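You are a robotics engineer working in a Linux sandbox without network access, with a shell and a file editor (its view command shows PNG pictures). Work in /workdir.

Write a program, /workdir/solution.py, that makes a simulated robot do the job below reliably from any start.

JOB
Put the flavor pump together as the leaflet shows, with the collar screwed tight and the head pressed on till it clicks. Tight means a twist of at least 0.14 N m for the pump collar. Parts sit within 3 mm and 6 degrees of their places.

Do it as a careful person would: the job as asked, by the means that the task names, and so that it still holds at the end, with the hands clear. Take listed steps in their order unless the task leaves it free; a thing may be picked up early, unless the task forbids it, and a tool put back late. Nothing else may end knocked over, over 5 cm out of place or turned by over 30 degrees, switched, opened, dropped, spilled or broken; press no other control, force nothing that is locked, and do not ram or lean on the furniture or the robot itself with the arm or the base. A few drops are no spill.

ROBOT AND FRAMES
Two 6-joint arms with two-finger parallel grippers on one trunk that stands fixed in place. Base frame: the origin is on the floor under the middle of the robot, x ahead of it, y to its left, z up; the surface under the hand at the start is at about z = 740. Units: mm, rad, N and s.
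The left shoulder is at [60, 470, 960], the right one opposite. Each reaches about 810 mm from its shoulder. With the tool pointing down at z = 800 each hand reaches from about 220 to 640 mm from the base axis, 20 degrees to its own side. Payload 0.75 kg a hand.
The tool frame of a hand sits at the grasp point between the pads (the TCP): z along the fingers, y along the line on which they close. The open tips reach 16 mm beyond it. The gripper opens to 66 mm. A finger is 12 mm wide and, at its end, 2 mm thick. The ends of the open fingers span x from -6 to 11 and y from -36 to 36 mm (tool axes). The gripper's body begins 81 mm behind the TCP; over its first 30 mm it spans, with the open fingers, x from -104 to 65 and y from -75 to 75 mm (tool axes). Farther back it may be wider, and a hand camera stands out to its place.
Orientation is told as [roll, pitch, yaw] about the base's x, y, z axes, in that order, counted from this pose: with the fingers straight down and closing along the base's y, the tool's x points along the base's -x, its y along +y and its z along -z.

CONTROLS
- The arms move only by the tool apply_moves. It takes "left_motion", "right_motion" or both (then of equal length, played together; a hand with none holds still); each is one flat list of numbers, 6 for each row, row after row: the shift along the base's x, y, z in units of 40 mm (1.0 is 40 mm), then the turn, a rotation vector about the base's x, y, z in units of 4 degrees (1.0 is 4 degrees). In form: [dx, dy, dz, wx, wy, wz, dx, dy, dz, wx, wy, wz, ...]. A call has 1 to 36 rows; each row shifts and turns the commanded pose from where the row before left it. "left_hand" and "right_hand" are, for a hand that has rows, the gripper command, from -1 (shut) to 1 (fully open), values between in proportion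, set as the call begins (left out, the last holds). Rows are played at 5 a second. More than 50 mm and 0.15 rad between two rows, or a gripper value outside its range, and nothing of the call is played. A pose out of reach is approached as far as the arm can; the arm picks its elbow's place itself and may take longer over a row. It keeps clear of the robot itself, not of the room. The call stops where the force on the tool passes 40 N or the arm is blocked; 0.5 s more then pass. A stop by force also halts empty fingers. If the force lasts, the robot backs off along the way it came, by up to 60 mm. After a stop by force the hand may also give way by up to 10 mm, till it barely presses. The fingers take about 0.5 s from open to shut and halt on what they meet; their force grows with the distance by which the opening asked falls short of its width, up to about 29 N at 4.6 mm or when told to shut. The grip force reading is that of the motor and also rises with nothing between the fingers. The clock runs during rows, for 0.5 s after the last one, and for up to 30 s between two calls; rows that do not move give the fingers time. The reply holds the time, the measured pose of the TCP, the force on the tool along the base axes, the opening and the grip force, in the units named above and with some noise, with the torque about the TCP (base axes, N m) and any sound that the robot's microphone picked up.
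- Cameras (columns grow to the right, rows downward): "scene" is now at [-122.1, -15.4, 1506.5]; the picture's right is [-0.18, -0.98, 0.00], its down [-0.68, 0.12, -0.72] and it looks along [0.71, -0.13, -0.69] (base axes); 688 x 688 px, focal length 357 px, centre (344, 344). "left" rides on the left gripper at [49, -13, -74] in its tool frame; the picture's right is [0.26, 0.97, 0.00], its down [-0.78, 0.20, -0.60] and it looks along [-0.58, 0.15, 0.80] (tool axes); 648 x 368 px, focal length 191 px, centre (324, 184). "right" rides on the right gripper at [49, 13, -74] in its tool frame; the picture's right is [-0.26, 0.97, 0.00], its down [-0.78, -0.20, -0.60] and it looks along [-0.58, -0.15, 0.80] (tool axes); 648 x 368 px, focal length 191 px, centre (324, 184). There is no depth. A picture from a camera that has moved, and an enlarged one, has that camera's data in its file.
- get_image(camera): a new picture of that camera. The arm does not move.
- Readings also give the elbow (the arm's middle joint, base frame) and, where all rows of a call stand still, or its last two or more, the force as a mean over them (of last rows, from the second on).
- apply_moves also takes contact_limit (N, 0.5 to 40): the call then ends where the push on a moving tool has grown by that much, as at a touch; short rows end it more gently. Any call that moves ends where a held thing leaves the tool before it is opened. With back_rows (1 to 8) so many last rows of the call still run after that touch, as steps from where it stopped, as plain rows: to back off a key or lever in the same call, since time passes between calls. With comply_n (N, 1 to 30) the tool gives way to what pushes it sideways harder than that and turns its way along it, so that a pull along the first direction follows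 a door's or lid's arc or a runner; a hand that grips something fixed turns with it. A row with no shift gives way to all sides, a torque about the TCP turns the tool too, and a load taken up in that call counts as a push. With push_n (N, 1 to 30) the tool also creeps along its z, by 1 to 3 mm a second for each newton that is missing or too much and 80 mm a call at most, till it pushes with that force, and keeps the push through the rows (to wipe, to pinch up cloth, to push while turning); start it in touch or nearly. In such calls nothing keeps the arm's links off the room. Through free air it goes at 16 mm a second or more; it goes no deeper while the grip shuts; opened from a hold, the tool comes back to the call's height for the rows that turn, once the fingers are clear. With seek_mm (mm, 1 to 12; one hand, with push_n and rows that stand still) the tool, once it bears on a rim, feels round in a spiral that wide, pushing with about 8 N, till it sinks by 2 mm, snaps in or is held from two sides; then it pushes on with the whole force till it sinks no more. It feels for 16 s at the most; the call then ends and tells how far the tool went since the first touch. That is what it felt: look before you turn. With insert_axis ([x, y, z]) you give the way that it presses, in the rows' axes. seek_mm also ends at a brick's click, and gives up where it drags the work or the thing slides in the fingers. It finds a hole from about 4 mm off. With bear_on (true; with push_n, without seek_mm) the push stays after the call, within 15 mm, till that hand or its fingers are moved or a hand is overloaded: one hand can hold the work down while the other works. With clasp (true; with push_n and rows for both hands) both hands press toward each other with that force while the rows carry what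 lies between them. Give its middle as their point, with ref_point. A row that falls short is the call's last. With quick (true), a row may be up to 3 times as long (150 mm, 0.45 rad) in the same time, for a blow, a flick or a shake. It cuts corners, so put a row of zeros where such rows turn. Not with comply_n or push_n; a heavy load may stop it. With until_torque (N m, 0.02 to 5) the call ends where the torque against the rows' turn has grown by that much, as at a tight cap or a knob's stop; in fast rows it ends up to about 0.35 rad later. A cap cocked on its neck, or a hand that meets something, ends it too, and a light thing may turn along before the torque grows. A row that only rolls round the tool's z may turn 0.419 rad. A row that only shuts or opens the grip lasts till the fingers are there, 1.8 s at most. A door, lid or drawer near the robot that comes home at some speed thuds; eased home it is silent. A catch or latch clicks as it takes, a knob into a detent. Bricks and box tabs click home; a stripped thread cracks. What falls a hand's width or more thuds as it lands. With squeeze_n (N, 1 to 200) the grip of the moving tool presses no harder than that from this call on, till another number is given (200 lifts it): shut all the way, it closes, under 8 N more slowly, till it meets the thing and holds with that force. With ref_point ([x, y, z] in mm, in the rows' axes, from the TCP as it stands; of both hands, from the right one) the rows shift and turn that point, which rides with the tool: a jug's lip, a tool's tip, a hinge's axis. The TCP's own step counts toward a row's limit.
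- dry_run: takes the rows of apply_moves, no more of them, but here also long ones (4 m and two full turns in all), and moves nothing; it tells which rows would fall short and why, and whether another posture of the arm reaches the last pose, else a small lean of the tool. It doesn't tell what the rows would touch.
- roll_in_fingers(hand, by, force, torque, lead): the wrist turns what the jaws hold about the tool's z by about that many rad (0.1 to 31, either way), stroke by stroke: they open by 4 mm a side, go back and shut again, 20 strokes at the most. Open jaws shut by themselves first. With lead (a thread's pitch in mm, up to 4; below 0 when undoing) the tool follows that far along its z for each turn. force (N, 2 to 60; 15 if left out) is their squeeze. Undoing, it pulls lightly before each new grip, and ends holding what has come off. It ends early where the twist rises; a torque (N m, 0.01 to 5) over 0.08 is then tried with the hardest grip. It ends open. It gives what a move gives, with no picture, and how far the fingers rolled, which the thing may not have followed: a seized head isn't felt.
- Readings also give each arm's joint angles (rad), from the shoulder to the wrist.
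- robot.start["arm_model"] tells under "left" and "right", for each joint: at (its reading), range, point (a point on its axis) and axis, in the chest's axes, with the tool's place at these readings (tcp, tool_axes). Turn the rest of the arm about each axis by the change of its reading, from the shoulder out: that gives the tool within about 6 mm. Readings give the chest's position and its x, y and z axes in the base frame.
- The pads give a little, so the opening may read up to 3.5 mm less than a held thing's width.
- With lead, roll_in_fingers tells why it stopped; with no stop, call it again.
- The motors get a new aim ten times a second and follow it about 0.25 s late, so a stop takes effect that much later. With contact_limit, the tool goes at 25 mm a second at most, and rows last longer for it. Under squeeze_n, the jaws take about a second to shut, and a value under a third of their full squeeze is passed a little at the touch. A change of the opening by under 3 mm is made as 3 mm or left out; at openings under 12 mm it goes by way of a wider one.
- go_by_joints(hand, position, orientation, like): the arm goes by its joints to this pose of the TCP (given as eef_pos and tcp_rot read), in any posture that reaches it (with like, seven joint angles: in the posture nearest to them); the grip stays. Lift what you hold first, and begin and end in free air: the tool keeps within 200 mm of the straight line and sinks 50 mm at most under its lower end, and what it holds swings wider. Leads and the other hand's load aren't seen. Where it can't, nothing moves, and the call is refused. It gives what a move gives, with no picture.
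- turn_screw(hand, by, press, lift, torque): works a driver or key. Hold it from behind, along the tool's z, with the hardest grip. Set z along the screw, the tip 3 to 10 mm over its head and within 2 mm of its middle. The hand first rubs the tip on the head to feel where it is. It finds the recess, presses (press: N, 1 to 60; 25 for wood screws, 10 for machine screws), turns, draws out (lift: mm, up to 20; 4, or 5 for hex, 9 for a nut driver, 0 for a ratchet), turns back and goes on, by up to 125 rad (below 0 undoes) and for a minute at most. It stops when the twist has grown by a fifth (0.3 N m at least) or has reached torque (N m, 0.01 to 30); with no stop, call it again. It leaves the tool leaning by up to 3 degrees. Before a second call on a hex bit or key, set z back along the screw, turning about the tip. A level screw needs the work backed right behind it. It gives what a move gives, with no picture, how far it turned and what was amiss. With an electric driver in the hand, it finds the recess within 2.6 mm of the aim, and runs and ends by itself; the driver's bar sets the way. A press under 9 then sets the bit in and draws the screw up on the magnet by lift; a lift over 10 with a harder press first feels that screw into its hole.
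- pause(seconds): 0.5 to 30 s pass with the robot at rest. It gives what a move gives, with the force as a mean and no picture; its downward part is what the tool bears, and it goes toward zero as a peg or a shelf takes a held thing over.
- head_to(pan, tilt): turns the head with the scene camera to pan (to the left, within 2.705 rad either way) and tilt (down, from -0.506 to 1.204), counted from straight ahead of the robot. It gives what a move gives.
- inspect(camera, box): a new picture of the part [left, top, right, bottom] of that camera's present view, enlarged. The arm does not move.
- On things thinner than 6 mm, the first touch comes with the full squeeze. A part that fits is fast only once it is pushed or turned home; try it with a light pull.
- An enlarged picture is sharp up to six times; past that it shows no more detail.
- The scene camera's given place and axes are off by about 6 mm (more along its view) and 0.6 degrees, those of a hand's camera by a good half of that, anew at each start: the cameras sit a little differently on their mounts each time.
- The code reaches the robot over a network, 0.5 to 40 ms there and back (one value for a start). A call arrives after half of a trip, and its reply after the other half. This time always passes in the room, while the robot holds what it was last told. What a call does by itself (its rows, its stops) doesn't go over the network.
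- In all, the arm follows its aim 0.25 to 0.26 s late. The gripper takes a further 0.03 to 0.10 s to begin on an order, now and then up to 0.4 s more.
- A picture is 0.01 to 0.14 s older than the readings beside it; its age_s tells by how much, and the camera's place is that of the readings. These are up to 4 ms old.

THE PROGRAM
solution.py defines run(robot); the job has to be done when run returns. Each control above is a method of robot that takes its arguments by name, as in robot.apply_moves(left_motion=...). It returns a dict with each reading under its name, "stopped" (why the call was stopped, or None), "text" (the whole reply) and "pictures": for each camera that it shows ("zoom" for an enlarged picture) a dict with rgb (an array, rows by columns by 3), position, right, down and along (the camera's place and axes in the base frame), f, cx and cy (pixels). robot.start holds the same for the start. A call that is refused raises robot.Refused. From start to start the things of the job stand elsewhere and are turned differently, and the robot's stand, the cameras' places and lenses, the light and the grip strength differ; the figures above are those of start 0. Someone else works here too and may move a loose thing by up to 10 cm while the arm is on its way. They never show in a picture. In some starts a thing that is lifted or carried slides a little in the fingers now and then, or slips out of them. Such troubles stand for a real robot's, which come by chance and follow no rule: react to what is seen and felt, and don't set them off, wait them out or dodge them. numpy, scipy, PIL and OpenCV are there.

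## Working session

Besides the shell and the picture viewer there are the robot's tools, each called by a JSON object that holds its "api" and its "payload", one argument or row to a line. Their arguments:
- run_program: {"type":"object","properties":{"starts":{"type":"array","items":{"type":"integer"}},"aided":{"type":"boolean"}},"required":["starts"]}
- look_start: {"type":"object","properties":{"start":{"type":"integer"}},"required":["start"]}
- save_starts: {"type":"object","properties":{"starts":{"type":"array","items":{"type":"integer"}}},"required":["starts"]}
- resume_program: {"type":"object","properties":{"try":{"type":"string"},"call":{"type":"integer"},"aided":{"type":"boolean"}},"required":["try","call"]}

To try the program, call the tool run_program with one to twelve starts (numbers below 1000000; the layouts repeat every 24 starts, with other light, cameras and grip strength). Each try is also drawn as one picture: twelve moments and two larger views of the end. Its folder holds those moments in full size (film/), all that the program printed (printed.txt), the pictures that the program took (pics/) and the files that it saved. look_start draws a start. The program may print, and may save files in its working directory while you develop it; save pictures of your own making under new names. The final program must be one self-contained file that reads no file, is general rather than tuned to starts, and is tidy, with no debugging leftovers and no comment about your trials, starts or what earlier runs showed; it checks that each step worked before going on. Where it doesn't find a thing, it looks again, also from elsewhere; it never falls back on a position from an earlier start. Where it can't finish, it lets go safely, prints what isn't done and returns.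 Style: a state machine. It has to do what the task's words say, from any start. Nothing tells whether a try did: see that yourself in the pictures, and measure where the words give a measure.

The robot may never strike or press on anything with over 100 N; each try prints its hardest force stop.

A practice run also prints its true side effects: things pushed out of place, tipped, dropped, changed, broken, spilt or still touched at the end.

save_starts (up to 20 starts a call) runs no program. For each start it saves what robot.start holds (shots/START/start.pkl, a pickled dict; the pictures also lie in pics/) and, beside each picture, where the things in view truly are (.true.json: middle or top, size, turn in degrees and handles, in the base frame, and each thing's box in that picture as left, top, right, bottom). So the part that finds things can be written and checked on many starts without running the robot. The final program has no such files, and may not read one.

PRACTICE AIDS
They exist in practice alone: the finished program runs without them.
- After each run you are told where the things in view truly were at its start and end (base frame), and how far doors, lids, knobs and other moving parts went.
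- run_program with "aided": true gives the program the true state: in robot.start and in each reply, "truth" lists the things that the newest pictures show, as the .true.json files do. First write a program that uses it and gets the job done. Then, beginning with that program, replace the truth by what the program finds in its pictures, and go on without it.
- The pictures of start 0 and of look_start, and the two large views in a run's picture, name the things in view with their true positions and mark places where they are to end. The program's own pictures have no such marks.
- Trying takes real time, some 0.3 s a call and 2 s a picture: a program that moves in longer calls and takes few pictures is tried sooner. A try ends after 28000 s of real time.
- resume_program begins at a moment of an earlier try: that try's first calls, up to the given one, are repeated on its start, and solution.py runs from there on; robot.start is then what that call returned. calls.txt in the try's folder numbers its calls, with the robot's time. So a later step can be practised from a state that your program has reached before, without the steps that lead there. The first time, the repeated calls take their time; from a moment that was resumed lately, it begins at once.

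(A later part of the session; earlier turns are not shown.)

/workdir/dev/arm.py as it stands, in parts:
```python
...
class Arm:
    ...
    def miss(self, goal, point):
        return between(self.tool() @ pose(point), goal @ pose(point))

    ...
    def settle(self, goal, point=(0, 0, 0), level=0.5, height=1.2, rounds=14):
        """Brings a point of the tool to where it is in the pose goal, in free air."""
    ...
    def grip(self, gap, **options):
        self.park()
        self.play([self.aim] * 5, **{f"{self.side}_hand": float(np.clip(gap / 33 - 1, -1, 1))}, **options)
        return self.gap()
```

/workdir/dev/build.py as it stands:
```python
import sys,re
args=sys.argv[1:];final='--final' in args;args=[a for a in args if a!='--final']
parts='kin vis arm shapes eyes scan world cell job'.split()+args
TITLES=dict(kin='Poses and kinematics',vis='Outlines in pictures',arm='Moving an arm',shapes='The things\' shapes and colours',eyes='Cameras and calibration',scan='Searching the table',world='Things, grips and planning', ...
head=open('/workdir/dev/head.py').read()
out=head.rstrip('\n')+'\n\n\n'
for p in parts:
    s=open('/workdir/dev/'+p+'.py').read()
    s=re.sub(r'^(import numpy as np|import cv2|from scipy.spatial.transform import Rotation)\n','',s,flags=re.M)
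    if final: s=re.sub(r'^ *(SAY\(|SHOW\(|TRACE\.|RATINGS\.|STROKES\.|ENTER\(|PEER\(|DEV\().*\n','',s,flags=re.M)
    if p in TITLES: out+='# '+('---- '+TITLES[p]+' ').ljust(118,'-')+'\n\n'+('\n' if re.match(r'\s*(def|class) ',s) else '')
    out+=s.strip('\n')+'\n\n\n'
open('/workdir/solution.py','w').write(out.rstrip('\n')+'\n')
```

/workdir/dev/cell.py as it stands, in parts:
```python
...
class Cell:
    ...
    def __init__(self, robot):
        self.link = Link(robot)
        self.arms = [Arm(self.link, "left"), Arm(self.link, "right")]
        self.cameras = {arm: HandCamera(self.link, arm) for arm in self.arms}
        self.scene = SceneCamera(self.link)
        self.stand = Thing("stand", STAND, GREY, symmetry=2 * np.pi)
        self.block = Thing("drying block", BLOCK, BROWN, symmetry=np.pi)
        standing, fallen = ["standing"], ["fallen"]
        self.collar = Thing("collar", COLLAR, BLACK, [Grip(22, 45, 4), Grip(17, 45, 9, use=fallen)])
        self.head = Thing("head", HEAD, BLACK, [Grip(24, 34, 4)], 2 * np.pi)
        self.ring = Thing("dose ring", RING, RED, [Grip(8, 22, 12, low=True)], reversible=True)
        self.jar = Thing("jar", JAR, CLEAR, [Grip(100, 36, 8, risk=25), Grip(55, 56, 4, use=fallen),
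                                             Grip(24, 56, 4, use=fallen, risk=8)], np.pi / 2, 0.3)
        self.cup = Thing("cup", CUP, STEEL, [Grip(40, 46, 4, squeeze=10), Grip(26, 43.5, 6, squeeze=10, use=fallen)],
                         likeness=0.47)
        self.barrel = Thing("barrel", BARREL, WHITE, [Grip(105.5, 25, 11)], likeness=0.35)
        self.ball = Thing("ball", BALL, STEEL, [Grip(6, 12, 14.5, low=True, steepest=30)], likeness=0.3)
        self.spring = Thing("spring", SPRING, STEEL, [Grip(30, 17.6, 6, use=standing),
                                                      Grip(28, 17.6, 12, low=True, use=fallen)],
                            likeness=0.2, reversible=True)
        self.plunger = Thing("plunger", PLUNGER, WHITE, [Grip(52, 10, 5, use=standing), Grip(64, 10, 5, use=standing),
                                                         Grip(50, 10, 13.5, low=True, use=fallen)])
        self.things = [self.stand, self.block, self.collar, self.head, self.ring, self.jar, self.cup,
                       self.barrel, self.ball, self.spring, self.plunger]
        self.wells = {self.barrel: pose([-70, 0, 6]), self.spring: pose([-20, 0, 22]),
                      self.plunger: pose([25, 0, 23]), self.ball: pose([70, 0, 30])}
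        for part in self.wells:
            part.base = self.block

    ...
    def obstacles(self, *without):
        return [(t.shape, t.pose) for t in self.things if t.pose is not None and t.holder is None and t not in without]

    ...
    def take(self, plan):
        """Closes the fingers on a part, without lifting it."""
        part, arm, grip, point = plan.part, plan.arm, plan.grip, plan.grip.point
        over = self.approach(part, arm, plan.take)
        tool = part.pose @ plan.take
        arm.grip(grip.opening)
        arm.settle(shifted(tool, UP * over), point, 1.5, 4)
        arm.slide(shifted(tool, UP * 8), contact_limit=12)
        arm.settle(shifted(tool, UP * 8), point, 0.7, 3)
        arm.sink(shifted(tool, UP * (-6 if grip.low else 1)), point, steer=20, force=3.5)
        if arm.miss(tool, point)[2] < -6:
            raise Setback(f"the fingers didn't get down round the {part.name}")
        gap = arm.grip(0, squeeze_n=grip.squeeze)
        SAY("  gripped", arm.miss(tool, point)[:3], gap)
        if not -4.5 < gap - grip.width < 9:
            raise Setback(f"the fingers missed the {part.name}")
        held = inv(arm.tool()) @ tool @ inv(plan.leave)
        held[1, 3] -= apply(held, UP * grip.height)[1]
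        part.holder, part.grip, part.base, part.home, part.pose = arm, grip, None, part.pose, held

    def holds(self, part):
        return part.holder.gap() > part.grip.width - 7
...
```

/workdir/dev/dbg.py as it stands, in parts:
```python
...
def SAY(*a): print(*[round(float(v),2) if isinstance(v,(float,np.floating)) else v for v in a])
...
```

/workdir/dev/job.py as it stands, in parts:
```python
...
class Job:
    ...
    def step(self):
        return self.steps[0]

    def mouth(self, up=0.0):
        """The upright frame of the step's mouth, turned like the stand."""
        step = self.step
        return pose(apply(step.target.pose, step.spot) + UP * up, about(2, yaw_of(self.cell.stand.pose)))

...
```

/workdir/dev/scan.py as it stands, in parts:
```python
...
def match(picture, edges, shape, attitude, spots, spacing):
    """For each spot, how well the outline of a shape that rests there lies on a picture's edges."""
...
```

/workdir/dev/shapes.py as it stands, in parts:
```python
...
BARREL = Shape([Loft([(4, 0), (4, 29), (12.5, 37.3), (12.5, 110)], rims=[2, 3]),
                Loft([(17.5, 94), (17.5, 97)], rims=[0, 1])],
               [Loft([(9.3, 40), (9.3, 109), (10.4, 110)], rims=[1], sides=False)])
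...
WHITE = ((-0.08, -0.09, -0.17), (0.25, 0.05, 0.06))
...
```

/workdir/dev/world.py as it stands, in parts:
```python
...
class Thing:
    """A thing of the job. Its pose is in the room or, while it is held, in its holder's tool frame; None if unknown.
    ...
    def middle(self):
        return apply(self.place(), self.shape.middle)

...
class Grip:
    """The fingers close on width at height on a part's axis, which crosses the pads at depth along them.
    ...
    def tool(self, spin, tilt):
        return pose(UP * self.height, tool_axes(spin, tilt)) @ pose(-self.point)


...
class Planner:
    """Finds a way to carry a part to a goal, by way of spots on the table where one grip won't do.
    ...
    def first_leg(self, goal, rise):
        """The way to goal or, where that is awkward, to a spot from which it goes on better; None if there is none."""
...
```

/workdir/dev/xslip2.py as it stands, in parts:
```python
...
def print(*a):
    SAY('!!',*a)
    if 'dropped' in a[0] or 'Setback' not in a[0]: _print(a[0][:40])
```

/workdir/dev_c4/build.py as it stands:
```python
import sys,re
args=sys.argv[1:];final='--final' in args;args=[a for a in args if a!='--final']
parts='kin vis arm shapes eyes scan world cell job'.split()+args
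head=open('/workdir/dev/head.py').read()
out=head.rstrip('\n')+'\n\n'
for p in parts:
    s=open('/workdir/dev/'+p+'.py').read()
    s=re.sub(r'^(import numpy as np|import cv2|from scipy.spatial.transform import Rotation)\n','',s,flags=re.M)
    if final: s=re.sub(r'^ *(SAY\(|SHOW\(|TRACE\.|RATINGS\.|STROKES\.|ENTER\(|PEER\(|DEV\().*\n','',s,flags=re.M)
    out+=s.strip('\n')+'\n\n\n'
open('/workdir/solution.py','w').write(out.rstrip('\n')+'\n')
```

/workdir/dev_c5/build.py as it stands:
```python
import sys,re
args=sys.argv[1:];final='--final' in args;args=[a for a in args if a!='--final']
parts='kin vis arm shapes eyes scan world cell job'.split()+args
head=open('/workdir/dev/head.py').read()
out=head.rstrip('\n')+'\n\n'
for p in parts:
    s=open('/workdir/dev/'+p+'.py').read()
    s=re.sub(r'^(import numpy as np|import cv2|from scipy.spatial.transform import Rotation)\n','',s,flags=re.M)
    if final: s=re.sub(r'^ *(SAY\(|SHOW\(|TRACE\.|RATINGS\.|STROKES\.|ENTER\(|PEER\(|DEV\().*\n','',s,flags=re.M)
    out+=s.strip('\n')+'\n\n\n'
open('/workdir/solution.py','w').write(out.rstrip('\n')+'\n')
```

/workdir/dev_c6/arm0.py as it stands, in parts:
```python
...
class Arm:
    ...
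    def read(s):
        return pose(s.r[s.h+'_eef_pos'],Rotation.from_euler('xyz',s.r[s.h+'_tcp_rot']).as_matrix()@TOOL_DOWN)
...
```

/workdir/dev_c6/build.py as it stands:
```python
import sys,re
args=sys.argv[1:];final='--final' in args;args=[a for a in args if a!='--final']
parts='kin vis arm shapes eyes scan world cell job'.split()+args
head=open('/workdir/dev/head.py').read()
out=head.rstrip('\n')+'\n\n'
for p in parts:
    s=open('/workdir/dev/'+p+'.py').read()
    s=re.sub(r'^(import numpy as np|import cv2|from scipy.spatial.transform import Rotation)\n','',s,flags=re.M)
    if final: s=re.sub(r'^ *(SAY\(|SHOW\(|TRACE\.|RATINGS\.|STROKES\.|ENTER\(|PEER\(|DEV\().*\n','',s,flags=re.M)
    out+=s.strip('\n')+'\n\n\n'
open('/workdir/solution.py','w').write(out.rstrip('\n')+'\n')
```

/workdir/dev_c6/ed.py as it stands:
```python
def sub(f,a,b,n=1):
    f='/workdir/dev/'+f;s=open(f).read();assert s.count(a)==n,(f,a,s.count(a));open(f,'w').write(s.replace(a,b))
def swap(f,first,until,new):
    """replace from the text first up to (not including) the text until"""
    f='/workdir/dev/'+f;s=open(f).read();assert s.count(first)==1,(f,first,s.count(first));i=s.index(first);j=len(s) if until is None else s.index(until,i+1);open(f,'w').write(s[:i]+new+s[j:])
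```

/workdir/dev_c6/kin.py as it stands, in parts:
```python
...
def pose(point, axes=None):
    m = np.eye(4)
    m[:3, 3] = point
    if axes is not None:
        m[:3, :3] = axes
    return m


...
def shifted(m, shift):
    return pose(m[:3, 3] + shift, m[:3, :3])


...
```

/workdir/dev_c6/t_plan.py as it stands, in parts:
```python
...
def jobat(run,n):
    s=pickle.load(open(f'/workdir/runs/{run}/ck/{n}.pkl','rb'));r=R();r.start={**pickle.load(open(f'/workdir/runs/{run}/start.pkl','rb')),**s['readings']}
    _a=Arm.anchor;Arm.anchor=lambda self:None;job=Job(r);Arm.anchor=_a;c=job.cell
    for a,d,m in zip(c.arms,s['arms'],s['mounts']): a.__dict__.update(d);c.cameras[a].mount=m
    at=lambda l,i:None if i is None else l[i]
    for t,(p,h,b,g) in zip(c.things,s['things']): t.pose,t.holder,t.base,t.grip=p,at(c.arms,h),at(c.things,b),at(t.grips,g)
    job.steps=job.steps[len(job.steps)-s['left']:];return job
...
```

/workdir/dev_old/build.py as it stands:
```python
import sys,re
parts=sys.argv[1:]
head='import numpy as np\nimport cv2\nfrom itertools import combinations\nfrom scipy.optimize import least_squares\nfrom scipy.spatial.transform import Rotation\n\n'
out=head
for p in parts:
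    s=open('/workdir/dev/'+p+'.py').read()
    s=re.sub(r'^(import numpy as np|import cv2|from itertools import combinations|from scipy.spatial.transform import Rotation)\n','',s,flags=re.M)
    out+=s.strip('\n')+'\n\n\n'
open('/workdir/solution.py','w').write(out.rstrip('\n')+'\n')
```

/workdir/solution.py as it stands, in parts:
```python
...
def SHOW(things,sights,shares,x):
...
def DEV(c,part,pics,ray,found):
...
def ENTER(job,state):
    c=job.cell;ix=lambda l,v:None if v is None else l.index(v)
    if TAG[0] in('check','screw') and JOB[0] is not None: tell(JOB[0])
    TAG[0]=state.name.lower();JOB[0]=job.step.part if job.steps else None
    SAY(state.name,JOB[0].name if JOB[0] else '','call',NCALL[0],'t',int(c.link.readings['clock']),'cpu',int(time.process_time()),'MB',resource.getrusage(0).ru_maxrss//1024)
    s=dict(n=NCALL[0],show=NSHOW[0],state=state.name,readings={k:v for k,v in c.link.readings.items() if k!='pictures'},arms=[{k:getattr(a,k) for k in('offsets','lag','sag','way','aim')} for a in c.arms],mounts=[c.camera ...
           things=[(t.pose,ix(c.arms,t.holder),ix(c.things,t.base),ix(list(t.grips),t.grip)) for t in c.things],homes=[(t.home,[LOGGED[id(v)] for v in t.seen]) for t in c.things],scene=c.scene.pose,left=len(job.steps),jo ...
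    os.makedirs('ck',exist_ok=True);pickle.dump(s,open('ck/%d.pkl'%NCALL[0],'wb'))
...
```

```bash
cd /workdir/runs; grep -h -E "truth|seated|screwed|!!" 036_start175/say.txt | cut -c1-160; echo; for d in 032_start*; do echo $d $(grep -h -E "truth (plunger|collar|head|dose)" $d/say.txt | sed -E 's/.*truth ([a-z ]+) \[[^]]*\] (\[[^]]*\]).*/\1 \2/' | tr '\n' ' '); done
```

```text
  seated [-0.52 -0.34  1.16] [ 0.26  0.12 -0.36]
   truth jar [537.0, -37.0, 800.0] [748.0, 853.0] -96.0 0 @ 101
  seated [0.22 0.09 0.36] [ 0.01 -0.09  0.  ]
   truth barrel [538.0, -38.0, 814.0] [759.0, 869.0] -74.0 0 @ 189
!! Setback: dropped ball
   truth ball [545.0, -100.0, 746.0] [736.0, 756.0] 41.0 61 @ 248
   truth ball [545.0, -100.0, 746.0] [736.0, 756.0] 41.0 61 @ 258
  seated [-0.  0.  0.] [0. 0. 0.]
   truth ball [538.0, -35.0, 803.0] [793.0, 813.0] 12.0 69 @ 336
!! Setback: dropped spring
   truth spring [472.0, -300.0, 749.0] [737.0, 761.0] 130.0 90 @ 396
   truth spring [472.0, -300.0, 749.0] [737.0, 761.0] 130.0 90 @ 406
  seated [-0.  0.  0.] [0. 0. 0.]
   truth spring [539.0, -33.0, 830.0] [811.0, 849.0] -40.0 180 @ 471
  seated [-1.17  1.25  0.52] [-0.12  0.18  0.  ]
   truth plunger [540.0, -32.0, 886.0] [849.0, 923.0] -79.0 0 @ 541
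  seated [0.29 0.45 1.2 ] [-0.17  0.06  0.  ]
   truth collar [539.0, -33.0, 863.0] [846.0, 880.0] -23.0 0 @ 617
  screwed 725.45 13 [0.07 0.18 0.21 0.28 0.32 0.69]
   truth collar [539.0, -33.0, 857.0] [840.0, 874.0] 35.0 0 @ 816
  seated [0.22 0.12 0.99] [0.02 0.12 0.  ]
   truth collar [538.0, -33.0, 856.0] [839.0, 873.0] -25.0 0 @ 849
!! Setback: dropped dose ring
   truth dose ring [498.0, -166.0, 750.0] [736.0, 765.0] 55.0 90 @ 895
   truth dose ring [498.0, -166.0, 750.0] [736.0, 765.0] 55.0 90 @ 905
  seated [ 0.85 -0.31  1.23] [-0.32 -0.09  0.  ]
   truth dose ring [538.0, -34.0, 880.0] [873.0, 887.0] -47.0 180 @ 976
!! Setback: dropped cup
   truth cup [321.0, 82.0, 761.0] [733.0, 790.0] -115.0 85 @ 1020
   truth cup [321.0, 82.0, 761.0] [733.0, 790.0] -115.0 85 @ 1030
   truth cup [332.0, 236.0, 761.0] [734.0, 789.0] 1.0 85 @ 1102
   truth cup [332.0, 236.0, 761.0] [734.0, 789.0] 1.0 85 @ 1112
  seated [ 0.2  -0.28  0.95] [-0.25 -0.14  0.  ]
   truth cup [462.0, -28.0, 786.0] [760.0, 812.0] 58.0 0 @ 1178
  seated [ 0.12 -1.39  1.46] [-1.45  0.22  0.47]
   truth head [506.0, -31.0, 925.0] [909.0, 940.0] -93.0 2 @ 1249
!! The pump is put together.

032_start100 plunger [849.0, 923.0] collar [846.0, 880.0] collar [839.0, 874.0] collar [839.0, 873.0] dose ring [873.0, 887.0] head [907.0, 937.0]
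032_start128 plunger [849.0, 923.0] collar [846.0, 880.0] collar [840.0, 874.0] collar [839.0, 873.0] dose ring [873.0, 887.0] head [907.0, 937.0]
032_start129 plunger [849.0, 923.0] collar [846.0, 880.0] collar [839.0, 874.0] collar [839.0, 873.0] dose ring [873.0, 887.0] head [740.0, 768.0] head [908.0, 937.0]
032_start130 plunger [849.0, 923.0] collar [846.0, 880.0] collar [840.0, 874.0] collar [839.0, 874.0] dose ring [874.0, 888.0] head [906.0, 937.0]
032_start131 plunger [849.0, 923.0] collar [846.0, 880.0] collar [839.0, 874.0] collar [839.0, 873.0] dose ring [873.0, 887.0] head [906.0, 938.0]
032_start132 plunger [849.0, 923.0] collar [846.0, 880.0] collar [840.0, 874.0] collar [839.0, 874.0] dose ring [874.0, 888.0] head [906.0, 939.0]
032_start133 plunger [849.0, 923.0] collar [846.0, 880.0] collar [840.0, 874.0] collar [839.0, 873.0] dose ring [873.0, 887.0] head [907.0, 937.0]
032_start35 plunger [849.0, 923.0] collar [846.0, 880.0] collar [839.0, 874.0] collar [839.0, 873.0] dose ring [873.0, 887.0] head [907.0, 937.0]
032_start73 plunger [849.0, 923.0] collar [846.0, 880.0] collar [840.0, 874.0] collar [839.0, 873.0] dose ring [873.0, 887.0] head [909.0, 938.0]
032_start78 plunger [849.0, 923.0] collar [846.0, 880.0] collar [840.0, 874.0] collar [839.0, 873.0] dose ring [873.0, 887.0] head [740.0, 768.0] head [908.0, 937.0]
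```

```bash
cd /workdir/runs; python3 - <<'E'
import glob,re,collections
G=collections.defaultdict(list)
for f in sorted(glob.glob('0[23]*_start*/say.txt')):
    part=None
    for l in open(f):
        m=re.match(r'\s+plan (?:([a-z ]+?) )?(left|right)',l)
        if l.startswith('PICK'): part=l.split(' call')[0][5:]
        if m and m.group(1): part=m.group(1)
        m=re.match(r'\s+gripped \[(.*)\] ([\d.]+)',l)
        if m: G[part].append(float(m.group(2)))
import numpy as np
for k,v in G.items(): print(k,len(v),np.round(np.sort(v),1)[[0,1,2,len(v)//4,len(v)//2,3*len(v)//4,-4,-3,-2,-1]])
E
```

```text
jar 161 [34.3 34.3 34.4 34.9 35.4 55.4 55.8 55.8 57.1 57.4]
barrel 48 [23.  23.1 23.2 23.6 23.8 23.8 31.  31.  31.3 31.3]
ball 48 [10.  10.1 10.1 10.1 10.3 10.3 10.4 10.4 10.4 10.4]
spring 48 [15.5 15.6 15.6 15.8 15.9 16.  16.1 16.1 16.1 16.2]
plunger 51 [8.2 8.2 8.3 8.4 8.5 8.6 8.6 8.7 8.7 8.8]
collar 68 [42.3 42.3 42.4 42.6 43.4 43.7 43.9 43.9 43.9 44. ]
dose ring 49 [19.3 19.4 19.4 19.7 19.9 20.5 20.8 20.8 20.8 20.9]
cup 45 [43.  43.1 43.1 43.3 43.6 43.9 44.3 44.3 44.4 44.6]
head 43 [30.2 30.8 31.  31.6 32.  32.1 32.2 32.2 32.2 32.3]
```

```bash
cd /workdir/dev; python3 - <<'E'
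exec(open('ed.py').read())
sub('cell.py','''        self.barrel = Thing("barrel", BARREL, WHITE, [Grip(105.5, 25, 11)], likeness=0.35)
''','''        self.barrel = Thing("barrel", BARREL, WHITE, [Grip(106.5, 25, 11), Grip(55, 25, 9, use=fallen)], likeness=0.35)
''')
sub('cell.py','''        SAY("  gripped", arm.miss(tool, point)[:3], gap)
        if not -4.5 < gap - grip.width < 9:
''','''        SAY("  gripped", arm.miss(tool, point)[:3], gap)
        if gap > grip.width + 2.5:
            arm.grip(grip.opening)
            arm.settle(shifted(arm.tool(), part.pose[:3, 2] * 2.5), point, 0.7, 1.0)
            gap = arm.grip(0, squeeze_n=grip.squeeze)
            SAY("  regripped", arm.miss(tool, point)[:3], gap)
        if not -4.5 < gap - grip.width < 2.5:
''')
E
python3 build.py xdev; cat t_cal.py; cat > /tmp/t1.py <<'E'
exec(open('/workdir/dev/t_plan.py').read())
import time
for run,n in (('036_start181',178),('036_start172',304),('036_start172',196),('036_start172',257),('036_start172',132)):
    job=jobat(run,n);c=job.cell;step=job.step;t=time.time()
    goal=job.mouth(-step.tip-step.depth)
    p=Planner(c.arms,step.part,c.obstacles(step.part),[]).first_leg(goal,step.depth+step.tip+10)
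    print(run,n,step.part.name,step.part.middle(),step.part.pose[:3,2],None if p is None else (p.cost,p.arm.side,p.grip.height,p.goal[:3,2:].T),time.time()-t)
E
python3 /tmp/t1.py
```

```text
exec(open('/workdir/dev/dbg.py').read())
def filepic(f):
    j=json.load(open(f[:-4]+'.json'));j=j.get('camera',j)
    return Picture(dict(j,rgb=np.array(Image.open(f).convert('RGB'))))
class R:
    class Refused(Exception): pass
def cellof(run):
    r=R();r.start=pickle.load(open(f'/workdir/runs/{run}/start.pkl','rb'));_a=Arm.anchor;Arm.anchor=lambda s:None;c=Cell(r);Arm.anchor=_a;return c
def calpics(run,k=0):
    L=loadlog(run);calls=[l.split() for l in open(f'/workdir/runs/{run}/calls.txt')];gi=[int(c[0]) for c in calls if c[3]=='get_image'][8*k:8*k+8]
    fs=[f for f in sorted(glob.glob(f'/workdir/runs/{run}/pics/*.png')) if re.search('_(left|right)',f) and '000_' not in f][8*k:8*k+8];out=[]
    for n,f in zip(gi,fs):
        p=filepic(f);pl=[x for x in L['plays'] if x['n']<n][-1];p.joints=pl['q'];p.side=pl['side'];assert p.side in f;out.append(p)
    return out
036_start181 178 barrel [ 639.   -133.82  753.2 ] [0.52 0.85 0.06] (np.float64(28.251629596856024), 'right', 55, array([[  0.  ,   1.  ,   0.  ],
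       [330.  , -55.  , 757.17]])) 27.38926911354065
036_start172 304 barrel [ 640.26 -199.28  752.72] [ 0.94 -0.32  0.06] (np.float64(31.97132095482684), 'right', 106.5, array([[   0.  ,    1.  ,    0.  ],
       [ 330.  , -175.  ,  757.27]])) 20.984638929367065
036_start172 196 barrel [ 636.02 -159.68  752.66] [1.   0.05 0.06] (np.float64(11.905620833750291), 'right', 106.5, array([[  1.  ,   0.  ,   0.  ],
       [275.  ,   0.  , 757.19]])) 19.859516620635986
036_start172 257 barrel [ 640.26 -199.28  752.72] [ 0.94 -0.32  0.06] (np.float64(31.751718652769163), 'right', 106.5, array([[  0.5 ,   0.87,   0.  ],
       [302.5 , -47.63, 757.27]])) 27.434780597686768
036_start172 132 barrel [ 617.58 -239.28  801.  ] [0. 0. 1.] (np.float64(5.547665829856545), 'right', 106.5, array([[  0.  ,   0.  ,   1.  ],
       [541.38,   4.69, 757.29]])) 0.41056203842163086
```

```bash
cd /workdir/dev; cat mock.py | head -70; (timeout 550 python3 mock.py 0 1 2 3 4 5 6 > /tmp/mock_a.txt 2>&1 &) ; timeout 550 python3 mock.py 7 8 9 10 11 12 13 > /tmp/mock_b.txt 2>&1; sleep 5; cut -c1-220 /tmp/mock_a.txt /tmp/mock_b.txt | tail -40
```

```text
exec(open('/workdir/dev/dbg.py').read())
class R:
    class Refused(Exception): pass
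OUT=[];W=dict(q2=9,q4=9,room=99)
def _anchor(s):
    s.way=np.zeros(6)
    if not hasattr(s,'q'): s.q=np.delete(s.reading('joint angles'),2);s.g=66
Arm.anchor=_anchor;Arm.joints=lambda s:s.q.copy();Arm.gap=lambda s:s.g;Arm.park=Arm.relax=lambda s:None
def _follow(s,path,speed=1,**k):
    for q in path:
        if q[2]<W['q2']: W['q2'],W['w2']=q[2],W['state']
        if q[4]<W['q4']: W['q4'],W['w4']=q[4],W['state']
    s.q=path[-1];return True
Arm.follow=_follow
def _settle(s,goal,*a,**k): s.slide(goal);return 0.0
Arm.settle=Arm.sink=_settle;Arm.bear_down=lambda *a:True;Arm.push=lambda s:0
def _grip(s,gap,**k):
    s.g=gap if gap else (45 if W['state'].startswith('SCREW') else W['width'])-2
    s.link.readings[s.side+'_torque']=[0,0,0.5 if W['n']>4 else 0];W['n']+=W['state'].startswith('SCREW');return s.g
Arm.grip=_grip
_take=Cell.take
def _tk(c,plan): W['width']=plan.grip.width;return _take(c,plan)
Cell.take=_tk
Cell.shoot=lambda *a:None
Cell.refine=lambda s,pics,spreads,lead,g=():{t:(t.pose,np.ones(len(pics))) for t in spreads}
Cell.survey=lambda s,*a:s.rest(*s.arms) or [];Cell.calibrate=lambda s:None
def SAY(*a):
    if a[0]=='  plan': OUT.append('%s %s%.0f/%.0f%s'%(a[1].split()[-1][:3],a[2][0].upper(),a[3],a[4],'*' if len(a[6]) else ''))
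    if a[0]=='  swing': OUT.append('sw %s%.0f/%.0f/%.0f'%(a[1][0].upper(),a[2],a[3],a[4][0]-a[4][1]))
def ENTER(job,state): W['state']=state.name+' '+(job.step.part.name if job.steps else '')
def _inb(c,part):
    for arm in sorted(c.arms, key=lambda a: np.linalg.norm(a.kin.shoulder - c.barrel.pose[:3, 3])):
        c.rest(c.other(arm))
        if c.peer(arm,apply(c.barrel.pose,UP*110)): return True
    OUT.append('nopeer');return True
Cell.in_barrel=_inb
_w=Cell.watch
def _watch(*a):
    ok=_w(*a)
    if not ok: OUT.append('nowatch')
    return ok
Cell.watch=_watch
_p=print
def print(*a):
    if 'put together' not in a[0]: OUT.append('<%s: %s>'%(W['state'],a[0][:60]))
def mk(k):
    r=R();r.start=pickle.load(open(f'/workdir/shots/{k}/start.pkl','rb'));job=Job(r);c=job.cell;T={}
    for f in glob.glob(f'/workdir/shots/{k}/pics/*.true.json'):
        j=json.load(open(f));j=j if isinstance(j,list) else j['things'];T.update({t['name']:t for t in j})
    for t in c.things[:7]:
        if NAMES[t.name] in T:
            u=T[NAMES[t.name]];c.note(t,on_table(*u['centre'][:2],np.radians(u['yaw']))@pose([0,32.3*(t is c.head),0]))
        else: c.note(t,on_table(*dict(collar=(540,230),cup=(420,130),jar=(620,170),head=(400,-200)).get(t.name,(400,-100)),0));OUT.append('?'+t.name)
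    return job
if __name__=='__main__':
  MOST_SETBACKS=1
  for k in [int(a) for a in sys.argv[1:]]:
    OUT.clear();W.update(q2=9,q4=9,n=0,state='');job=W['job']=mk(k);t0=time.time();job.run()
    _p(k,' | '.join(OUT),'q2 %.2f %s q4 %.2f %s'%(W['q2'],W['w2'],W['q4'],W['w4']),'%.0fs'%(time.time()-t0))
0 jar L6/50 | bar R8/55 | bal R7/25 | spr R6/50 | plu R6/50 | col L10/50 | sw L10/50/40 | rin L9/45 | cup L2/30 | hea R8/50 q2 0.70 INSERT collar q4 0.31 SCREW collar 7s
1 jar L8/50 | bar R4/40 | bal R5/30 | spr R3/35 | plu R2/35 | col L0/15* | col R5/40 | sw R5/35/60 | rin R4/35 | cup L2/35 | hea R4/40 q2 0.93 INSERT jar q4 0.37 INSERT jar 14s
2 jar L13/55 | bar R4/40 | bal R4/15 | spr R3/40 | plu R2/40 | col L0/20* | col R6/40 | sw R6/40/50 | rin R4/40 | cup R2/30 | hea R4/40 q2 0.83 INSERT jar q4 0.28 INSERT jar 13s
3 jar L12/60 | bar R4/40 | bal R3/10 | spr R3/40 | plu R2/40 | col L0/20* | col R5/40 | sw R6/40/60 | rin R4/40 | cup L3/35 | hea R4/45 q2 0.90 INSERT jar q4 0.30 INSERT jar 15s
4 jar L3/40 | bar R6/45 | bal R4/10 | spr R5/45 | plu R4/45 | col L7/45 | sw L7/45/50 | rin R5/45 | cup L3/40 | hea R6/50 q2 0.81 INSERT barrel q4 0.36 SCREW collar 8s
5 jar L8/50 | bar R5/45 | bal R3/10 | spr R4/40 | plu R3/40 | col L0/15* | col R6/45 | sw R7/40/50 | rin R5/40 | cup L7/45 | hea R5/45 q2 0.90 INSERT cup q4 0.40 INSERT jar 16s
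6 jar L7/50 | bar R4/40 | bal R3/10 | spr R3/40 | plu R2/35 | col L13/50 | sw R6/40/60 | rin R4/40 | cup R1/25 | hea R4/40 q2 0.68 INSERT collar q4 0.35 CHECK cup 9s
7 jar L5/50 | bar R4/40 | bal R4/20 | spr R3/40 | plu R2/40 | col L10/50 | sw R6/40/60 | rin R4/40 | cup R2/30 | hea R4/40 q2 0.74 INSERT collar q4 0.38 INSERT collar 8s
8 jar L7/50 | bar R5/40 | bal R5/20 | spr R4/40 | plu R3/40 | col L12/50 | sw R6/40/60 | rin R5/40 | cup L2/30 | hea R5/45 q2 0.70 INSERT collar q4 0.38 INSERT collar 8s
9 jar R5/45 | bar R7/55 | bal R5/10 | spr R6/45 | plu R5/50 | col L2/30* | col R10/50 | sw R10/50/60 | rin R7/45 | cup R1/30 | hea R12/50 q2 0.65 INSERT head q4 0.28 SCREW collar 12s
10 ?drying block | jar L7/55 | bar R4/35 | bal R5/25 | spr R3/35 | plu R2/35 | col L9/50 | sw R5/35/60 | rin R3/35 | cup L2/30 | hea R4/35 q2 0.82 INSERT collar q4 0.35 INSERT cup 11s
11 jar L13/60 | bar R8/50 | bal R7/25 | spr R6/50 | plu R6/50 | col L3/35* | col R10/50 | sw R10/50/50 | rin R9/45 | cup L9/50 | hea R8/50 q2 0.77 INSERT barrel q4 0.30 SCREW collar 13s
12 jar L9/55 | bar R3/35 | bal R4/25 | spr R2/35 | plu R1/35 | col L0/15* | col R5/35 | sw R5/35/60 | rin R3/30 | cup L4/40 | hea R3/35 q2 0.92 INSERT jar q4 0.37 INSERT jar 15s
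13 jar L7/50 | bar R4/40 | bal R3/10 | spr R3/35 | plu R2/35 | col L0/10* | col R5/40 | sw R6/40/60 | rin R4/35 | cup L2/35 | hea R3/40 q2 0.91 CALIBRATE jar q4 0.36 INSERT cup 16s
```

```bash
cd /workdir/dev; python3 build.py --final; cd /workdir; python3 -c "
import ast,re
s=open('solution.py').read();ast.parse(s);print(len(s.split('\n')),max(map(len,s.split('\n'))),re.findall(r'SAY|SHOW|TRACE|RATINGS|STROKES|ENTER|DEV\b|traceback',s))"
cp -r dev dev_c7
```

```text
2089 120 []
```

{"api": "run_program", "payload": {
  "starts": [192,193,194,195,196,197,198,199,200,201],
  "aided": false
}}

```text
start 192: the program ran to its end; ended at 1523 s after 986 calls; force stops 0; side effects: none; picture: runs/037_start192/film.png
truly, at the start (base frame, mm): pump stand middle [537.0, 1.0, 755.0], turned -89.0 degrees; square pump jar middle [621.0, 121.0, 792.0], turned -82.0 degrees; pump barrel middle [565.0, -218.0, 801.0], turned -62.0 degrees; return spring middle [589.0, -262.0, 781.0], turned -62.0 degrees; pump plunger middle [610.0, -302.0, 800.0], turned -62.0 degrees; dose ring middle [406.0, -75.0, 747.0], turned -78.0 degrees; dosing cup middle [458.0, 155.0, 766.0], turned -104.0 degrees; pump collar middle [537.0, 179.0, 757.0], turned -117.0 degrees; pump head middle [383.0, -293.0, 754.0], turned -10.0 degrees; drying block middle [598.0, -279.0, 757.0], turned -62.0 degrees; hub cap middle [468.0, 445.0, 748.0], turned -90.0 degrees
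truly, at the end (base frame, mm): pump stand middle [537.0, 1.0, 755.0], turned -89.0 degrees; square pump jar middle [579.0, 2.0, 800.0], turned -90.0 degrees; pump barrel middle [579.0, 2.0, 814.0], turned -130.0 degrees; return spring middle [579.0, 2.0, 830.0], turned 13.0 degrees; pump plunger middle [578.0, 2.0, 886.0], turned -122.0 degrees; dose ring middle [579.0, 2.0, 880.0], turned -159.0 degrees; dosing cup middle [503.0, 0.0, 786.0], turned -72.0 degrees; pump collar middle [579.0, 2.0, 856.0], turned -58.0 degrees; pump head middle [545.0, 2.0, 922.0], turned -89.0 degrees; hub cap middle [468.0, 445.0, 748.0], turned -90.0 degrees; wing nut middle [463.0, 515.0, 750.0], turned -20.0 degrees; crank grip middle [543.0, 460.0, 760.0], turned -90.0 degrees; wing nut middle [463.0, 590.0, 750.0], turned -70.0 degrees; drying block middle [599.0, -279.0, 757.0], turned -61.0 degrees; churn crank middle [545.0, 562.0, 754.0], turned -85.0 degrees; churn bridge middle [628.0, 515.0, 746.0], turned -93.0 degrees
The pump is put together.

start 193: the program ran to its end; ended at 1411 s after 957 calls; force stops 0; side effects: none; picture: runs/037_start193/film.png
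truly, at the start (base frame, mm): pump stand middle [500.0, -46.0, 755.0], turned -112.0 degrees; square pump jar middle [580.0, 109.0, 792.0], turned -79.0 degrees; pump barrel middle [572.0, -201.0, 801.0], turned -59.0 degrees; return spring middle [598.0, -244.0, 781.0], turned -59.0 degrees; pump plunger middle [621.0, -282.0, 800.0], turned -59.0 degrees; dose ring middle [347.0, -132.0, 747.0], turned -117.0 degrees; dosing cup middle [490.0, 105.0, 766.0], turned -90.0 degrees; pump collar middle [547.0, 199.0, 757.0], turned -126.0 degrees; pump head middle [419.0, -275.0, 754.0], turned 6.0 degrees; drying block middle [608.0, -261.0, 757.0], turned -59.0 degrees
truly, at the end (base frame, mm): pump stand middle [499.0, -47.0, 755.0], turned -113.0 degrees; square pump jar middle [538.0, -64.0, 800.0], turned -115.0 degrees; pump barrel middle [538.0, -64.0, 814.0], turned 6.0 degrees; pump plunger middle [537.0, -63.0, 886.0], turned -8.0 degrees; dose ring middle [537.0, -63.0, 880.0], turned 160.0 degrees; dosing cup middle [467.0, -34.0, 786.0], turned -154.0 degrees; pump collar middle [538.0, -64.0, 856.0], turned -91.0 degrees; pump head middle [506.0, -51.0, 923.0], turned -113.0 degrees; hub cap middle [468.0, 445.0, 748.0], turned -90.0 degrees; wing nut middle [463.0, 515.0, 750.0], turned -20.0 degrees; crank grip middle [543.0, 460.0, 760.0], turned -90.0 degrees; wing nut middle [463.0, 590.0, 750.0], turned -70.0 degrees; churn crank middle [545.0, 562.0, 754.0], turned -85.0 degrees; drying block middle [609.0, -262.0, 757.0], turned -59.0 degrees; churn bridge middle [628.0, 515.0, 746.0], turned -93.0 degrees
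The pump is put together.

start 194: the program ran to its end; ended at 1545 s after 1060 calls; force stops 0; side effects: none; picture: runs/037_start194/film.png
truly, at the start (base frame, mm): pump stand middle [526.0, -78.0, 755.0], turned -77.0 degrees; square pump jar middle [647.0, 117.0, 792.0], turned -85.0 degrees; pump barrel middle [608.0, -201.0, 801.0], turned -93.0 degrees; return spring middle [605.0, -251.0, 781.0], turned -93.0 degrees; pump plunger middle [602.0, -296.0, 800.0], turned -93.0 degrees; dose ring middle [366.0, -107.0, 747.0], turned -75.0 degrees; dosing cup middle [393.0, 70.0, 766.0], turned -63.0 degrees; pump collar middle [471.0, 123.0, 757.0], turned -104.0 degrees; pump head middle [482.0, -353.0, 754.0], turned -4.0 degrees; drying block middle [604.0, -271.0, 757.0], turned -93.0 degrees
truly, at the end (base frame, mm): pump stand middle [526.0, -78.0, 755.0], turned -78.0 degrees; square pump jar middle [568.0, -69.0, 800.0], turned -168.0 degrees; pump barrel middle [568.0, -69.0, 814.0], turned -63.0 degrees; valve ball middle [568.0, -70.0, 803.0], turned -99.0 degrees; return spring middle [568.0, -70.0, 830.0], turned -39.0 degrees; pump plunger middle [566.0, -69.0, 886.0], turned -46.0 degrees; dose ring middle [567.0, -69.0, 880.0], turned -1.0 degrees; dosing cup middle [493.0, -85.0, 786.0], turned -112.0 degrees; pump collar middle [568.0, -69.0, 856.0], turned -83.0 degrees; pump head middle [533.0, -77.0, 921.0], turned -78.0 degrees; hub cap middle [468.0, 445.0, 748.0], turned -90.0 degrees; wing nut middle [463.0, 515.0, 750.0], turned -20.0 degrees; crank grip middle [543.0, 460.0, 760.0], turned -90.0 degrees; wing nut middle [463.0, 590.0, 750.0], turned -70.0 degrees; churn crank middle [545.0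, 562.0, 754.0], turned -85.0 degrees; drying block middle [604.0, -271.0, 757.0], turned -93.0 degrees
The pump is put together.

start 195: the program ran to its end; ended at 1447 s after 1019 calls; force stops 0; side effects: none; picture: runs/037_start195/film.png
truly, at the start (base frame, mm): pump stand middle [530.0, -44.0, 755.0], turned -124.0 degrees; square pump jar middle [638.0, 116.0, 792.0], turned -91.0 degrees; pump barrel middle [617.0, -198.0, 801.0], turned -103.0 degrees; return spring middle [606.0, -247.0, 781.0], turned -103.0 degrees; pump plunger middle [596.0, -291.0, 800.0], turned -103.0 degrees; dose ring middle [493.0, -231.0, 747.0], turned -59.0 degrees; dosing cup middle [469.0, 156.0, 766.0], turned -65.0 degrees; pump collar middle [562.0, 195.0, 757.0], turned -80.0 degrees; pump head middle [365.0, -222.0, 754.0], turned -17.0 degrees; drying block middle [601.0, -266.0, 757.0], turned -103.0 degrees
truly, at the end (base frame, mm): pump stand middle [530.0, -44.0, 755.0], turned -125.0 degrees; square pump jar middle [564.0, -68.0, 800.0], turned -126.0 degrees; pump barrel middle [564.0, -68.0, 814.0], turned -123.0 degrees; valve ball middle [564.0, -68.0, 803.0], turned -112.0 degrees; return spring middle [564.0, -67.0, 830.0], turned -39.0 degrees; pump plunger middle [564.0, -67.0, 886.0], turned -120.0 degrees; dose ring middle [564.0, -67.0, 880.0], turned -113.0 degrees; dosing cup middle [501.0, -24.0, 786.0], turned -29.0 degrees; pump collar middle [564.0, -68.0, 856.0], turned -96.0 degrees; pump head middle [536.0, -48.0, 922.0], turned -125.0 degrees; hub cap middle [468.0, 445.0, 748.0], turned -90.0 degrees; wing nut middle [463.0, 515.0, 750.0], turned -20.0 degrees; crank grip middle [543.0, 460.0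, 760.0], turned -90.0 degrees; wing nut middle [463.0, 590.0, 750.0], turned -70.0 degrees; churn crank middle [545.0, 562.0, 754.0], turned -85.0 degrees; drying block middle [601.0, -266.0, 757.0], turned -102.0 degrees
The pump is put together.

start 196: the program ran to its end; ended at 1407 s after 936 calls; force stops 0; side effects: none; picture: runs/037_start196/film.png
truly, at the start (base frame, mm): pump stand middle [505.0, -16.0, 755.0], turned -60.0 degrees; square pump jar middle [624.0, 132.0, 792.0], turned -64.0 degrees; pump barrel middle [618.0, -237.0, 801.0], turned -109.0 degrees; return spring middle [601.0, -284.0, 781.0], turned -109.0 degrees; pump plunger middle [586.0, -326.0, 800.0], turned -109.0 degrees; dose ring middle [565.0, -157.0, 747.0], turned -115.0 degrees; dosing cup middle [434.0, 162.0, 766.0], turned -111.0 degrees; pump collar middle [495.0, 251.0, 757.0], turned -74.0 degrees; pump head middle [352.0, -268.0, 754.0], turned -5.0 degrees; drying block middle [595.0, -303.0, 757.0], turned -109.0 degrees
truly, at the end (base frame, mm): pump stand middle [505.0, -16.0, 755.0], turned -60.0 degrees; square pump jar middle [542.0, 5.0, 800.0], turned -60.0 degrees; pump barrel middle [542.0, 4.0, 814.0], turned -129.0 degrees; pump plunger middle [542.0, 4.0, 886.0], turned -156.0 degrees; dose ring middle [542.0, 5.0, 880.0], turned -73.0 degrees; dosing cup middle [474.0, -34.0, 786.0], turned -172.0 degrees; pump collar middle [542.0, 5.0, 856.0], turned -35.0 degrees; pump head middle [513.0, -12.0, 922.0], turned -60.0 degrees; hub cap middle [468.0, 445.0, 748.0], turned -90.0 degrees; wing nut middle [463.0, 515.0, 750.0], turned -20.0 degrees; crank grip middle [543.0, 460.0, 760.0], turned -90.0 degrees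; wing nut middle [463.0, 590.0, 750.0], turned -70.0 degrees; drying block middle [594.0, -304.0, 757.0], turned -109.0 degrees; churn crank middle [545.0, 562.0, 754.0], turned -85.0 degrees; churn bridge middle [628.0, 515.0, 746.0], turned -93.0 degrees
The pump is put together.

start 197: the program ran to its end; ended at 1564 s after 1027 calls; force stops 0; side effects: none; picture: runs/037_start197/film.png
truly, at the start (base frame, mm): pump stand middle [523.0, -63.0, 755.0], turned -65.0 degrees; square pump jar middle [561.0, 103.0, 792.0], turned -85.0 degrees; pump barrel middle [601.0, -198.0, 801.0], turned -106.0 degrees; return spring middle [587.0, -246.0, 781.0], turned -106.0 degrees; pump plunger middle [574.0, -289.0, 800.0], turned -106.0 degrees; dose ring middle [463.0, -180.0, 747.0], turned -127.0 degrees; dosing cup middle [476.0, 189.0, 766.0], turned -64.0 degrees; pump collar middle [508.0, 266.0, 757.0], turned -116.0 degrees; pump head middle [455.0, -277.0, 754.0], turned -33.0 degrees; drying block middle [581.0, -265.0, 757.0], turned -106.0 degrees
truly, at the end (base frame, mm): pump stand middle [523.0, -63.0, 755.0], turned -65.0 degrees; square pump jar middle [561.0, -46.0, 800.0], turned -67.0 degrees; pump barrel middle [560.0, -46.0, 814.0], turned -129.0 degrees; valve ball middle [561.0, -46.0, 803.0], turned -92.0 degrees; return spring middle [560.0, -46.0, 830.0], turned -37.0 degrees; pump plunger middle [560.0, -46.0, 886.0], turned -39.0 degrees; dose ring middle [560.0, -46.0, 880.0], turned -71.0 degrees; dosing cup middle [491.0, -78.0, 786.0], turned -141.0 degrees; pump collar middle [561.0, -46.0, 856.0], turned -138.0 degrees; pump head middle [529.0, -59.0, 923.0], turned -66.0 degrees; hub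 cap middle [468.0, 445.0, 748.0], turned -90.0 degrees; wing nut middle [463.0, 515.0, 750.0], turned -20.0 degrees; crank grip middle [543.0, 460.0, 760.0], turned -90.0 degrees; wing nut middle [463.0, 590.0, 750.0], turned -70.0 degrees; drying block middle [581.0, -264.0, 757.0], turned -106.0 degrees; churn crank middle [545.0, 562.0, 754.0], turned -85.0 degrees
Setback: the collar isn't where it was
The pump is put together.

start 198: the program ran to its end; ended at 1394 s after 962 calls; force stops 0; side effects: none; picture: runs/037_start198/film.png
truly, at the start (base frame, mm): pump stand middle [502.0, -62.0, 755.0], turned -75.0 degrees; square pump jar middle [580.0, 80.0, 792.0], turned -77.0 degrees; pump barrel middle [572.0, -224.0, 801.0], turned -94.0 degrees; valve ball middle [562.0, -364.0, 776.0], turned -94.0 degrees; return spring middle [568.0, -274.0, 781.0], turned -94.0 degrees; pump plunger middle [565.0, -319.0, 800.0], turned -94.0 degrees; dose ring middle [402.0, -190.0, 747.0], turned -87.0 degrees; dosing cup middle [360.0, 42.0, 766.0], turned -77.0 degrees; pump collar middle [542.0, 237.0, 757.0], turned -124.0 degrees; pump head middle [429.0, -300.0, 754.0], turned -29.0 degrees; drying block middle [567.0, -294.0, 757.0], turned -94.0 degrees
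truly, at the end (base frame, mm): pump stand middle [502.0, -62.0, 755.0], turned -75.0 degrees; square pump jar middle [542.0, -51.0, 800.0], turned -76.0 degrees; pump barrel middle [542.0, -51.0, 814.0], turned -130.0 degrees; return spring middle [542.0, -50.0, 830.0], turned -40.0 degrees; pump plunger middle [542.0, -51.0, 886.0], turned -114.0 degrees; dose ring middle [542.0, -51.0, 880.0], turned -12.0 degrees; dosing cup middle [469.0, -72.0, 786.0], turned -88.0 degrees; pump collar middle [542.0, -51.0, 856.0], turned 140.0 degrees; pump head middle [511.0, -59.0, 923.0], turned -75.0 degrees; hub cap middle [468.0, 445.0, 748.0], turned -90.0 degrees; wing nut middle [463.0, 515.0, 750.0], turned -20.0 degrees; crank grip middle [543.0, 460.0, 760.0], turned -90.0 degrees; drying block middle [568.0, -294.0, 757.0], turned -94.0 degrees; wing nut middle [463.0, 590.0, 750.0], turned -70.0 degrees; churn crank middle [545.0, 562.0, 754.0], turned -85.0 degrees; churn bridge middle [628.0, 515.0, 746.0], turned -93.0 degrees
The pump is put together.

start 199: the program ran to its end; ended at 1602 s after 942 calls; force stops 0; side effects: none; picture: runs/037_start199/film.png
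truly, at the start (base frame, mm): pump stand middle [496.0, -33.0, 755.0], turned -96.0 degrees; square pump jar middle [563.0, 93.0, 792.0], turned -94.0 degrees; pump barrel middle [566.0, -229.0, 801.0], turned -71.0 degrees; valve ball middle [611.0, -362.0, 776.0], turned -71.0 degrees; return spring middle [582.0, -276.0, 781.0], turned -71.0 degrees; pump plunger middle [597.0, -319.0, 800.0], turned -71.0 degrees; dose ring middle [458.0, -163.0, 747.0], turned -130.0 degrees; dosing cup middle [386.0, 80.0, 766.0], turned -83.0 degrees; pump collar middle [474.0, 91.0, 757.0], turned -90.0 degrees; pump head middle [365.0, -308.0, 754.0], turned -22.0 degrees; drying block middle [589.0, -295.0, 757.0], turned -71.0 degrees; flavor pump leaflet middle [766.0, -22.0, 873.0], turned -89.0 degrees
truly, at the end (base frame, mm): pump stand middle [496.0, -33.0, 755.0], turned -96.0 degrees; square pump jar middle [538.0, -38.0, 800.0], turned -97.0 degrees; pump barrel middle [538.0, -38.0, 814.0], turned -78.0 degrees; pump plunger middle [538.0, -38.0, 886.0], turned -75.0 degrees; dose ring middle [538.0, -38.0, 880.0], turned 163.0 degrees; dosing cup middle [461.0, -30.0, 786.0], turned -129.0 degrees; pump collar middle [538.0, -38.0, 856.0], turned -46.0 degrees; pump head middle [447.0, -343.0, 754.0], turned 134.0 degrees; hub cap middle [468.0, 445.0, 748.0], turned -90.0 degrees; wing nut middle [463.0, 515.0, 750.0], turned -20.0 degrees; crank grip middle [543.0, 460.0, 760.0], turned -90.0 degrees; wing nut middle [463.0, 590.0, 750.0], turned -70.0 degrees; churn crank middle [545.0, 562.0, 754.0], turned -85.0 degrees; drying block middle [588.0, -296.0, 757.0], turned -70.0 degrees; churn bridge middle [628.0, 515.0, 746.0], turned -93.0 degrees
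Setback: the right arm was stopped
Setback: no hand can take the head to its place
Setback: no hand can take the head to its place
Setback: no hand can take the head to its place
Setback: no hand can take the head to its place
Setback: no hand can take the head to its place
Setback: no hand can take the head to its place
Setback: no hand can take the head to its place
Not done: head pressed on

start 200: the program ran to its end; ended at 1561 s after 1080 calls; force stops 0; side effects: none; picture: runs/037_start200/film.png
truly, at the start (base frame, mm): pump stand middle [516.0, -20.0, 755.0], turned -119.0 degrees; square pump jar middle [643.0, 123.0, 792.0], turned -62.0 degrees; pump barrel middle [570.0, -224.0, 801.0], turned -68.0 degrees; return spring middle [589.0, -270.0, 781.0], turned -68.0 degrees; pump plunger middle [606.0, -312.0, 800.0], turned -68.0 degrees; dose ring middle [374.0, -107.0, 747.0], turned -90.0 degrees; dosing cup middle [518.0, 143.0, 766.0], turned -108.0 degrees; pump collar middle [547.0, 243.0, 757.0], turned -75.0 degrees; pump head middle [371.0, -303.0, 754.0], turned 10.0 degrees; drying block middle [596.0, -289.0, 757.0], turned -68.0 degrees
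truly, at the end (base frame, mm): pump stand middle [516.0, -20.0, 755.0], turned -120.0 degrees; square pump jar middle [552.0, -41.0, 800.0], turned -122.0 degrees; pump barrel middle [553.0, -41.0, 814.0], turned -48.0 degrees; pump plunger middle [552.0, -41.0, 886.0], turned -24.0 degrees; dose ring middle [552.0, -41.0, 880.0], turned -21.0 degrees; dosing cup middle [486.0, -3.0, 786.0], turned -87.0 degrees; pump collar middle [552.0, -41.0, 856.0], turned -29.0 degrees; pump head middle [523.0, -24.0, 922.0], turned -120.0 degrees; hub cap middle [468.0, 445.0, 748.0], turned -90.0 degrees; wing nut middle [463.0, 515.0, 750.0], turned -20.0 degrees; crank grip middle [543.0, 460.0, 760.0], turned -90.0 degrees; wing nut middle [463.0, 590.0, 750.0], turned -70.0 degrees; drying block middle [596.0, -290.0, 757.0], turned -68.0 degrees; churn crank middle [545.0, 562.0, 754.0], turned -85.0 degrees; churn bridge middle [628.0, 515.0, 746.0], turned -93.0 degrees
Setback: the collar isn't where it was
The pump is put together.

start 201: the program ran to its end; ended at 1639 s after 1090 calls; force stops 0; side effects: none; picture: runs/037_start201/film.png
truly, at the start (base frame, mm): pump stand middle [569.0, -60.0, 755.0], turned -82.0 degrees; square pump jar middle [477.0, 62.0, 792.0], turned -99.0 degrees; pump barrel middle [563.0, -200.0, 801.0], turned -81.0 degrees; return spring middle [570.0, -249.0, 781.0], turned -81.0 degrees; pump plunger middle [577.0, -294.0, 800.0], turned -81.0 degrees; dose ring middle [468.0, -157.0, 747.0], turned -127.0 degrees; dosing cup middle [381.0, 34.0, 766.0], turned -68.0 degrees; pump collar middle [573.0, 93.0, 757.0], turned -125.0 degrees; pump head middle [491.0, -357.0, 754.0], turned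 5.0 degrees; drying block middle [573.0, -269.0, 757.0], turned -81.0 degrees
truly, at the end (base frame, mm): pump stand middle [569.0, -60.0, 755.0], turned -82.0 degrees; square pump jar middle [611.0, -54.0, 800.0], turned -84.0 degrees; pump barrel middle [611.0, -54.0, 814.0], turned -32.0 degrees; pump plunger middle [610.0, -54.0, 886.0], turned 1.0 degrees; dose ring middle [610.0, -54.0, 880.0], turned -59.0 degrees; dosing cup middle [535.0, -64.0, 786.0], turned -66.0 degrees; pump collar middle [611.0, -54.0, 856.0], turned -58.0 degrees; pump head middle [576.0, -59.0, 922.0], turned -82.0 degrees; hub cap middle [468.0, 445.0, 748.0], turned -90.0 degrees; wing nut middle [463.0, 515.0, 750.0], turned -20.0 degrees; crank grip middle [543.0, 460.0, 760.0], turned -90.0 degrees; wing nut middle [463.0, 590.0, 750.0], turned -70.0 degrees; drying block middle [574.0, -270.0, 757.0], turned -81.0 degrees; churn crank middle [545.0, 562.0, 754.0], turned -85.0 degrees; churn bridge middle [628.0, 515.0, 746.0], turned -93.0 degrees
Setback: the head doesn't go in
The pump is put together.
```

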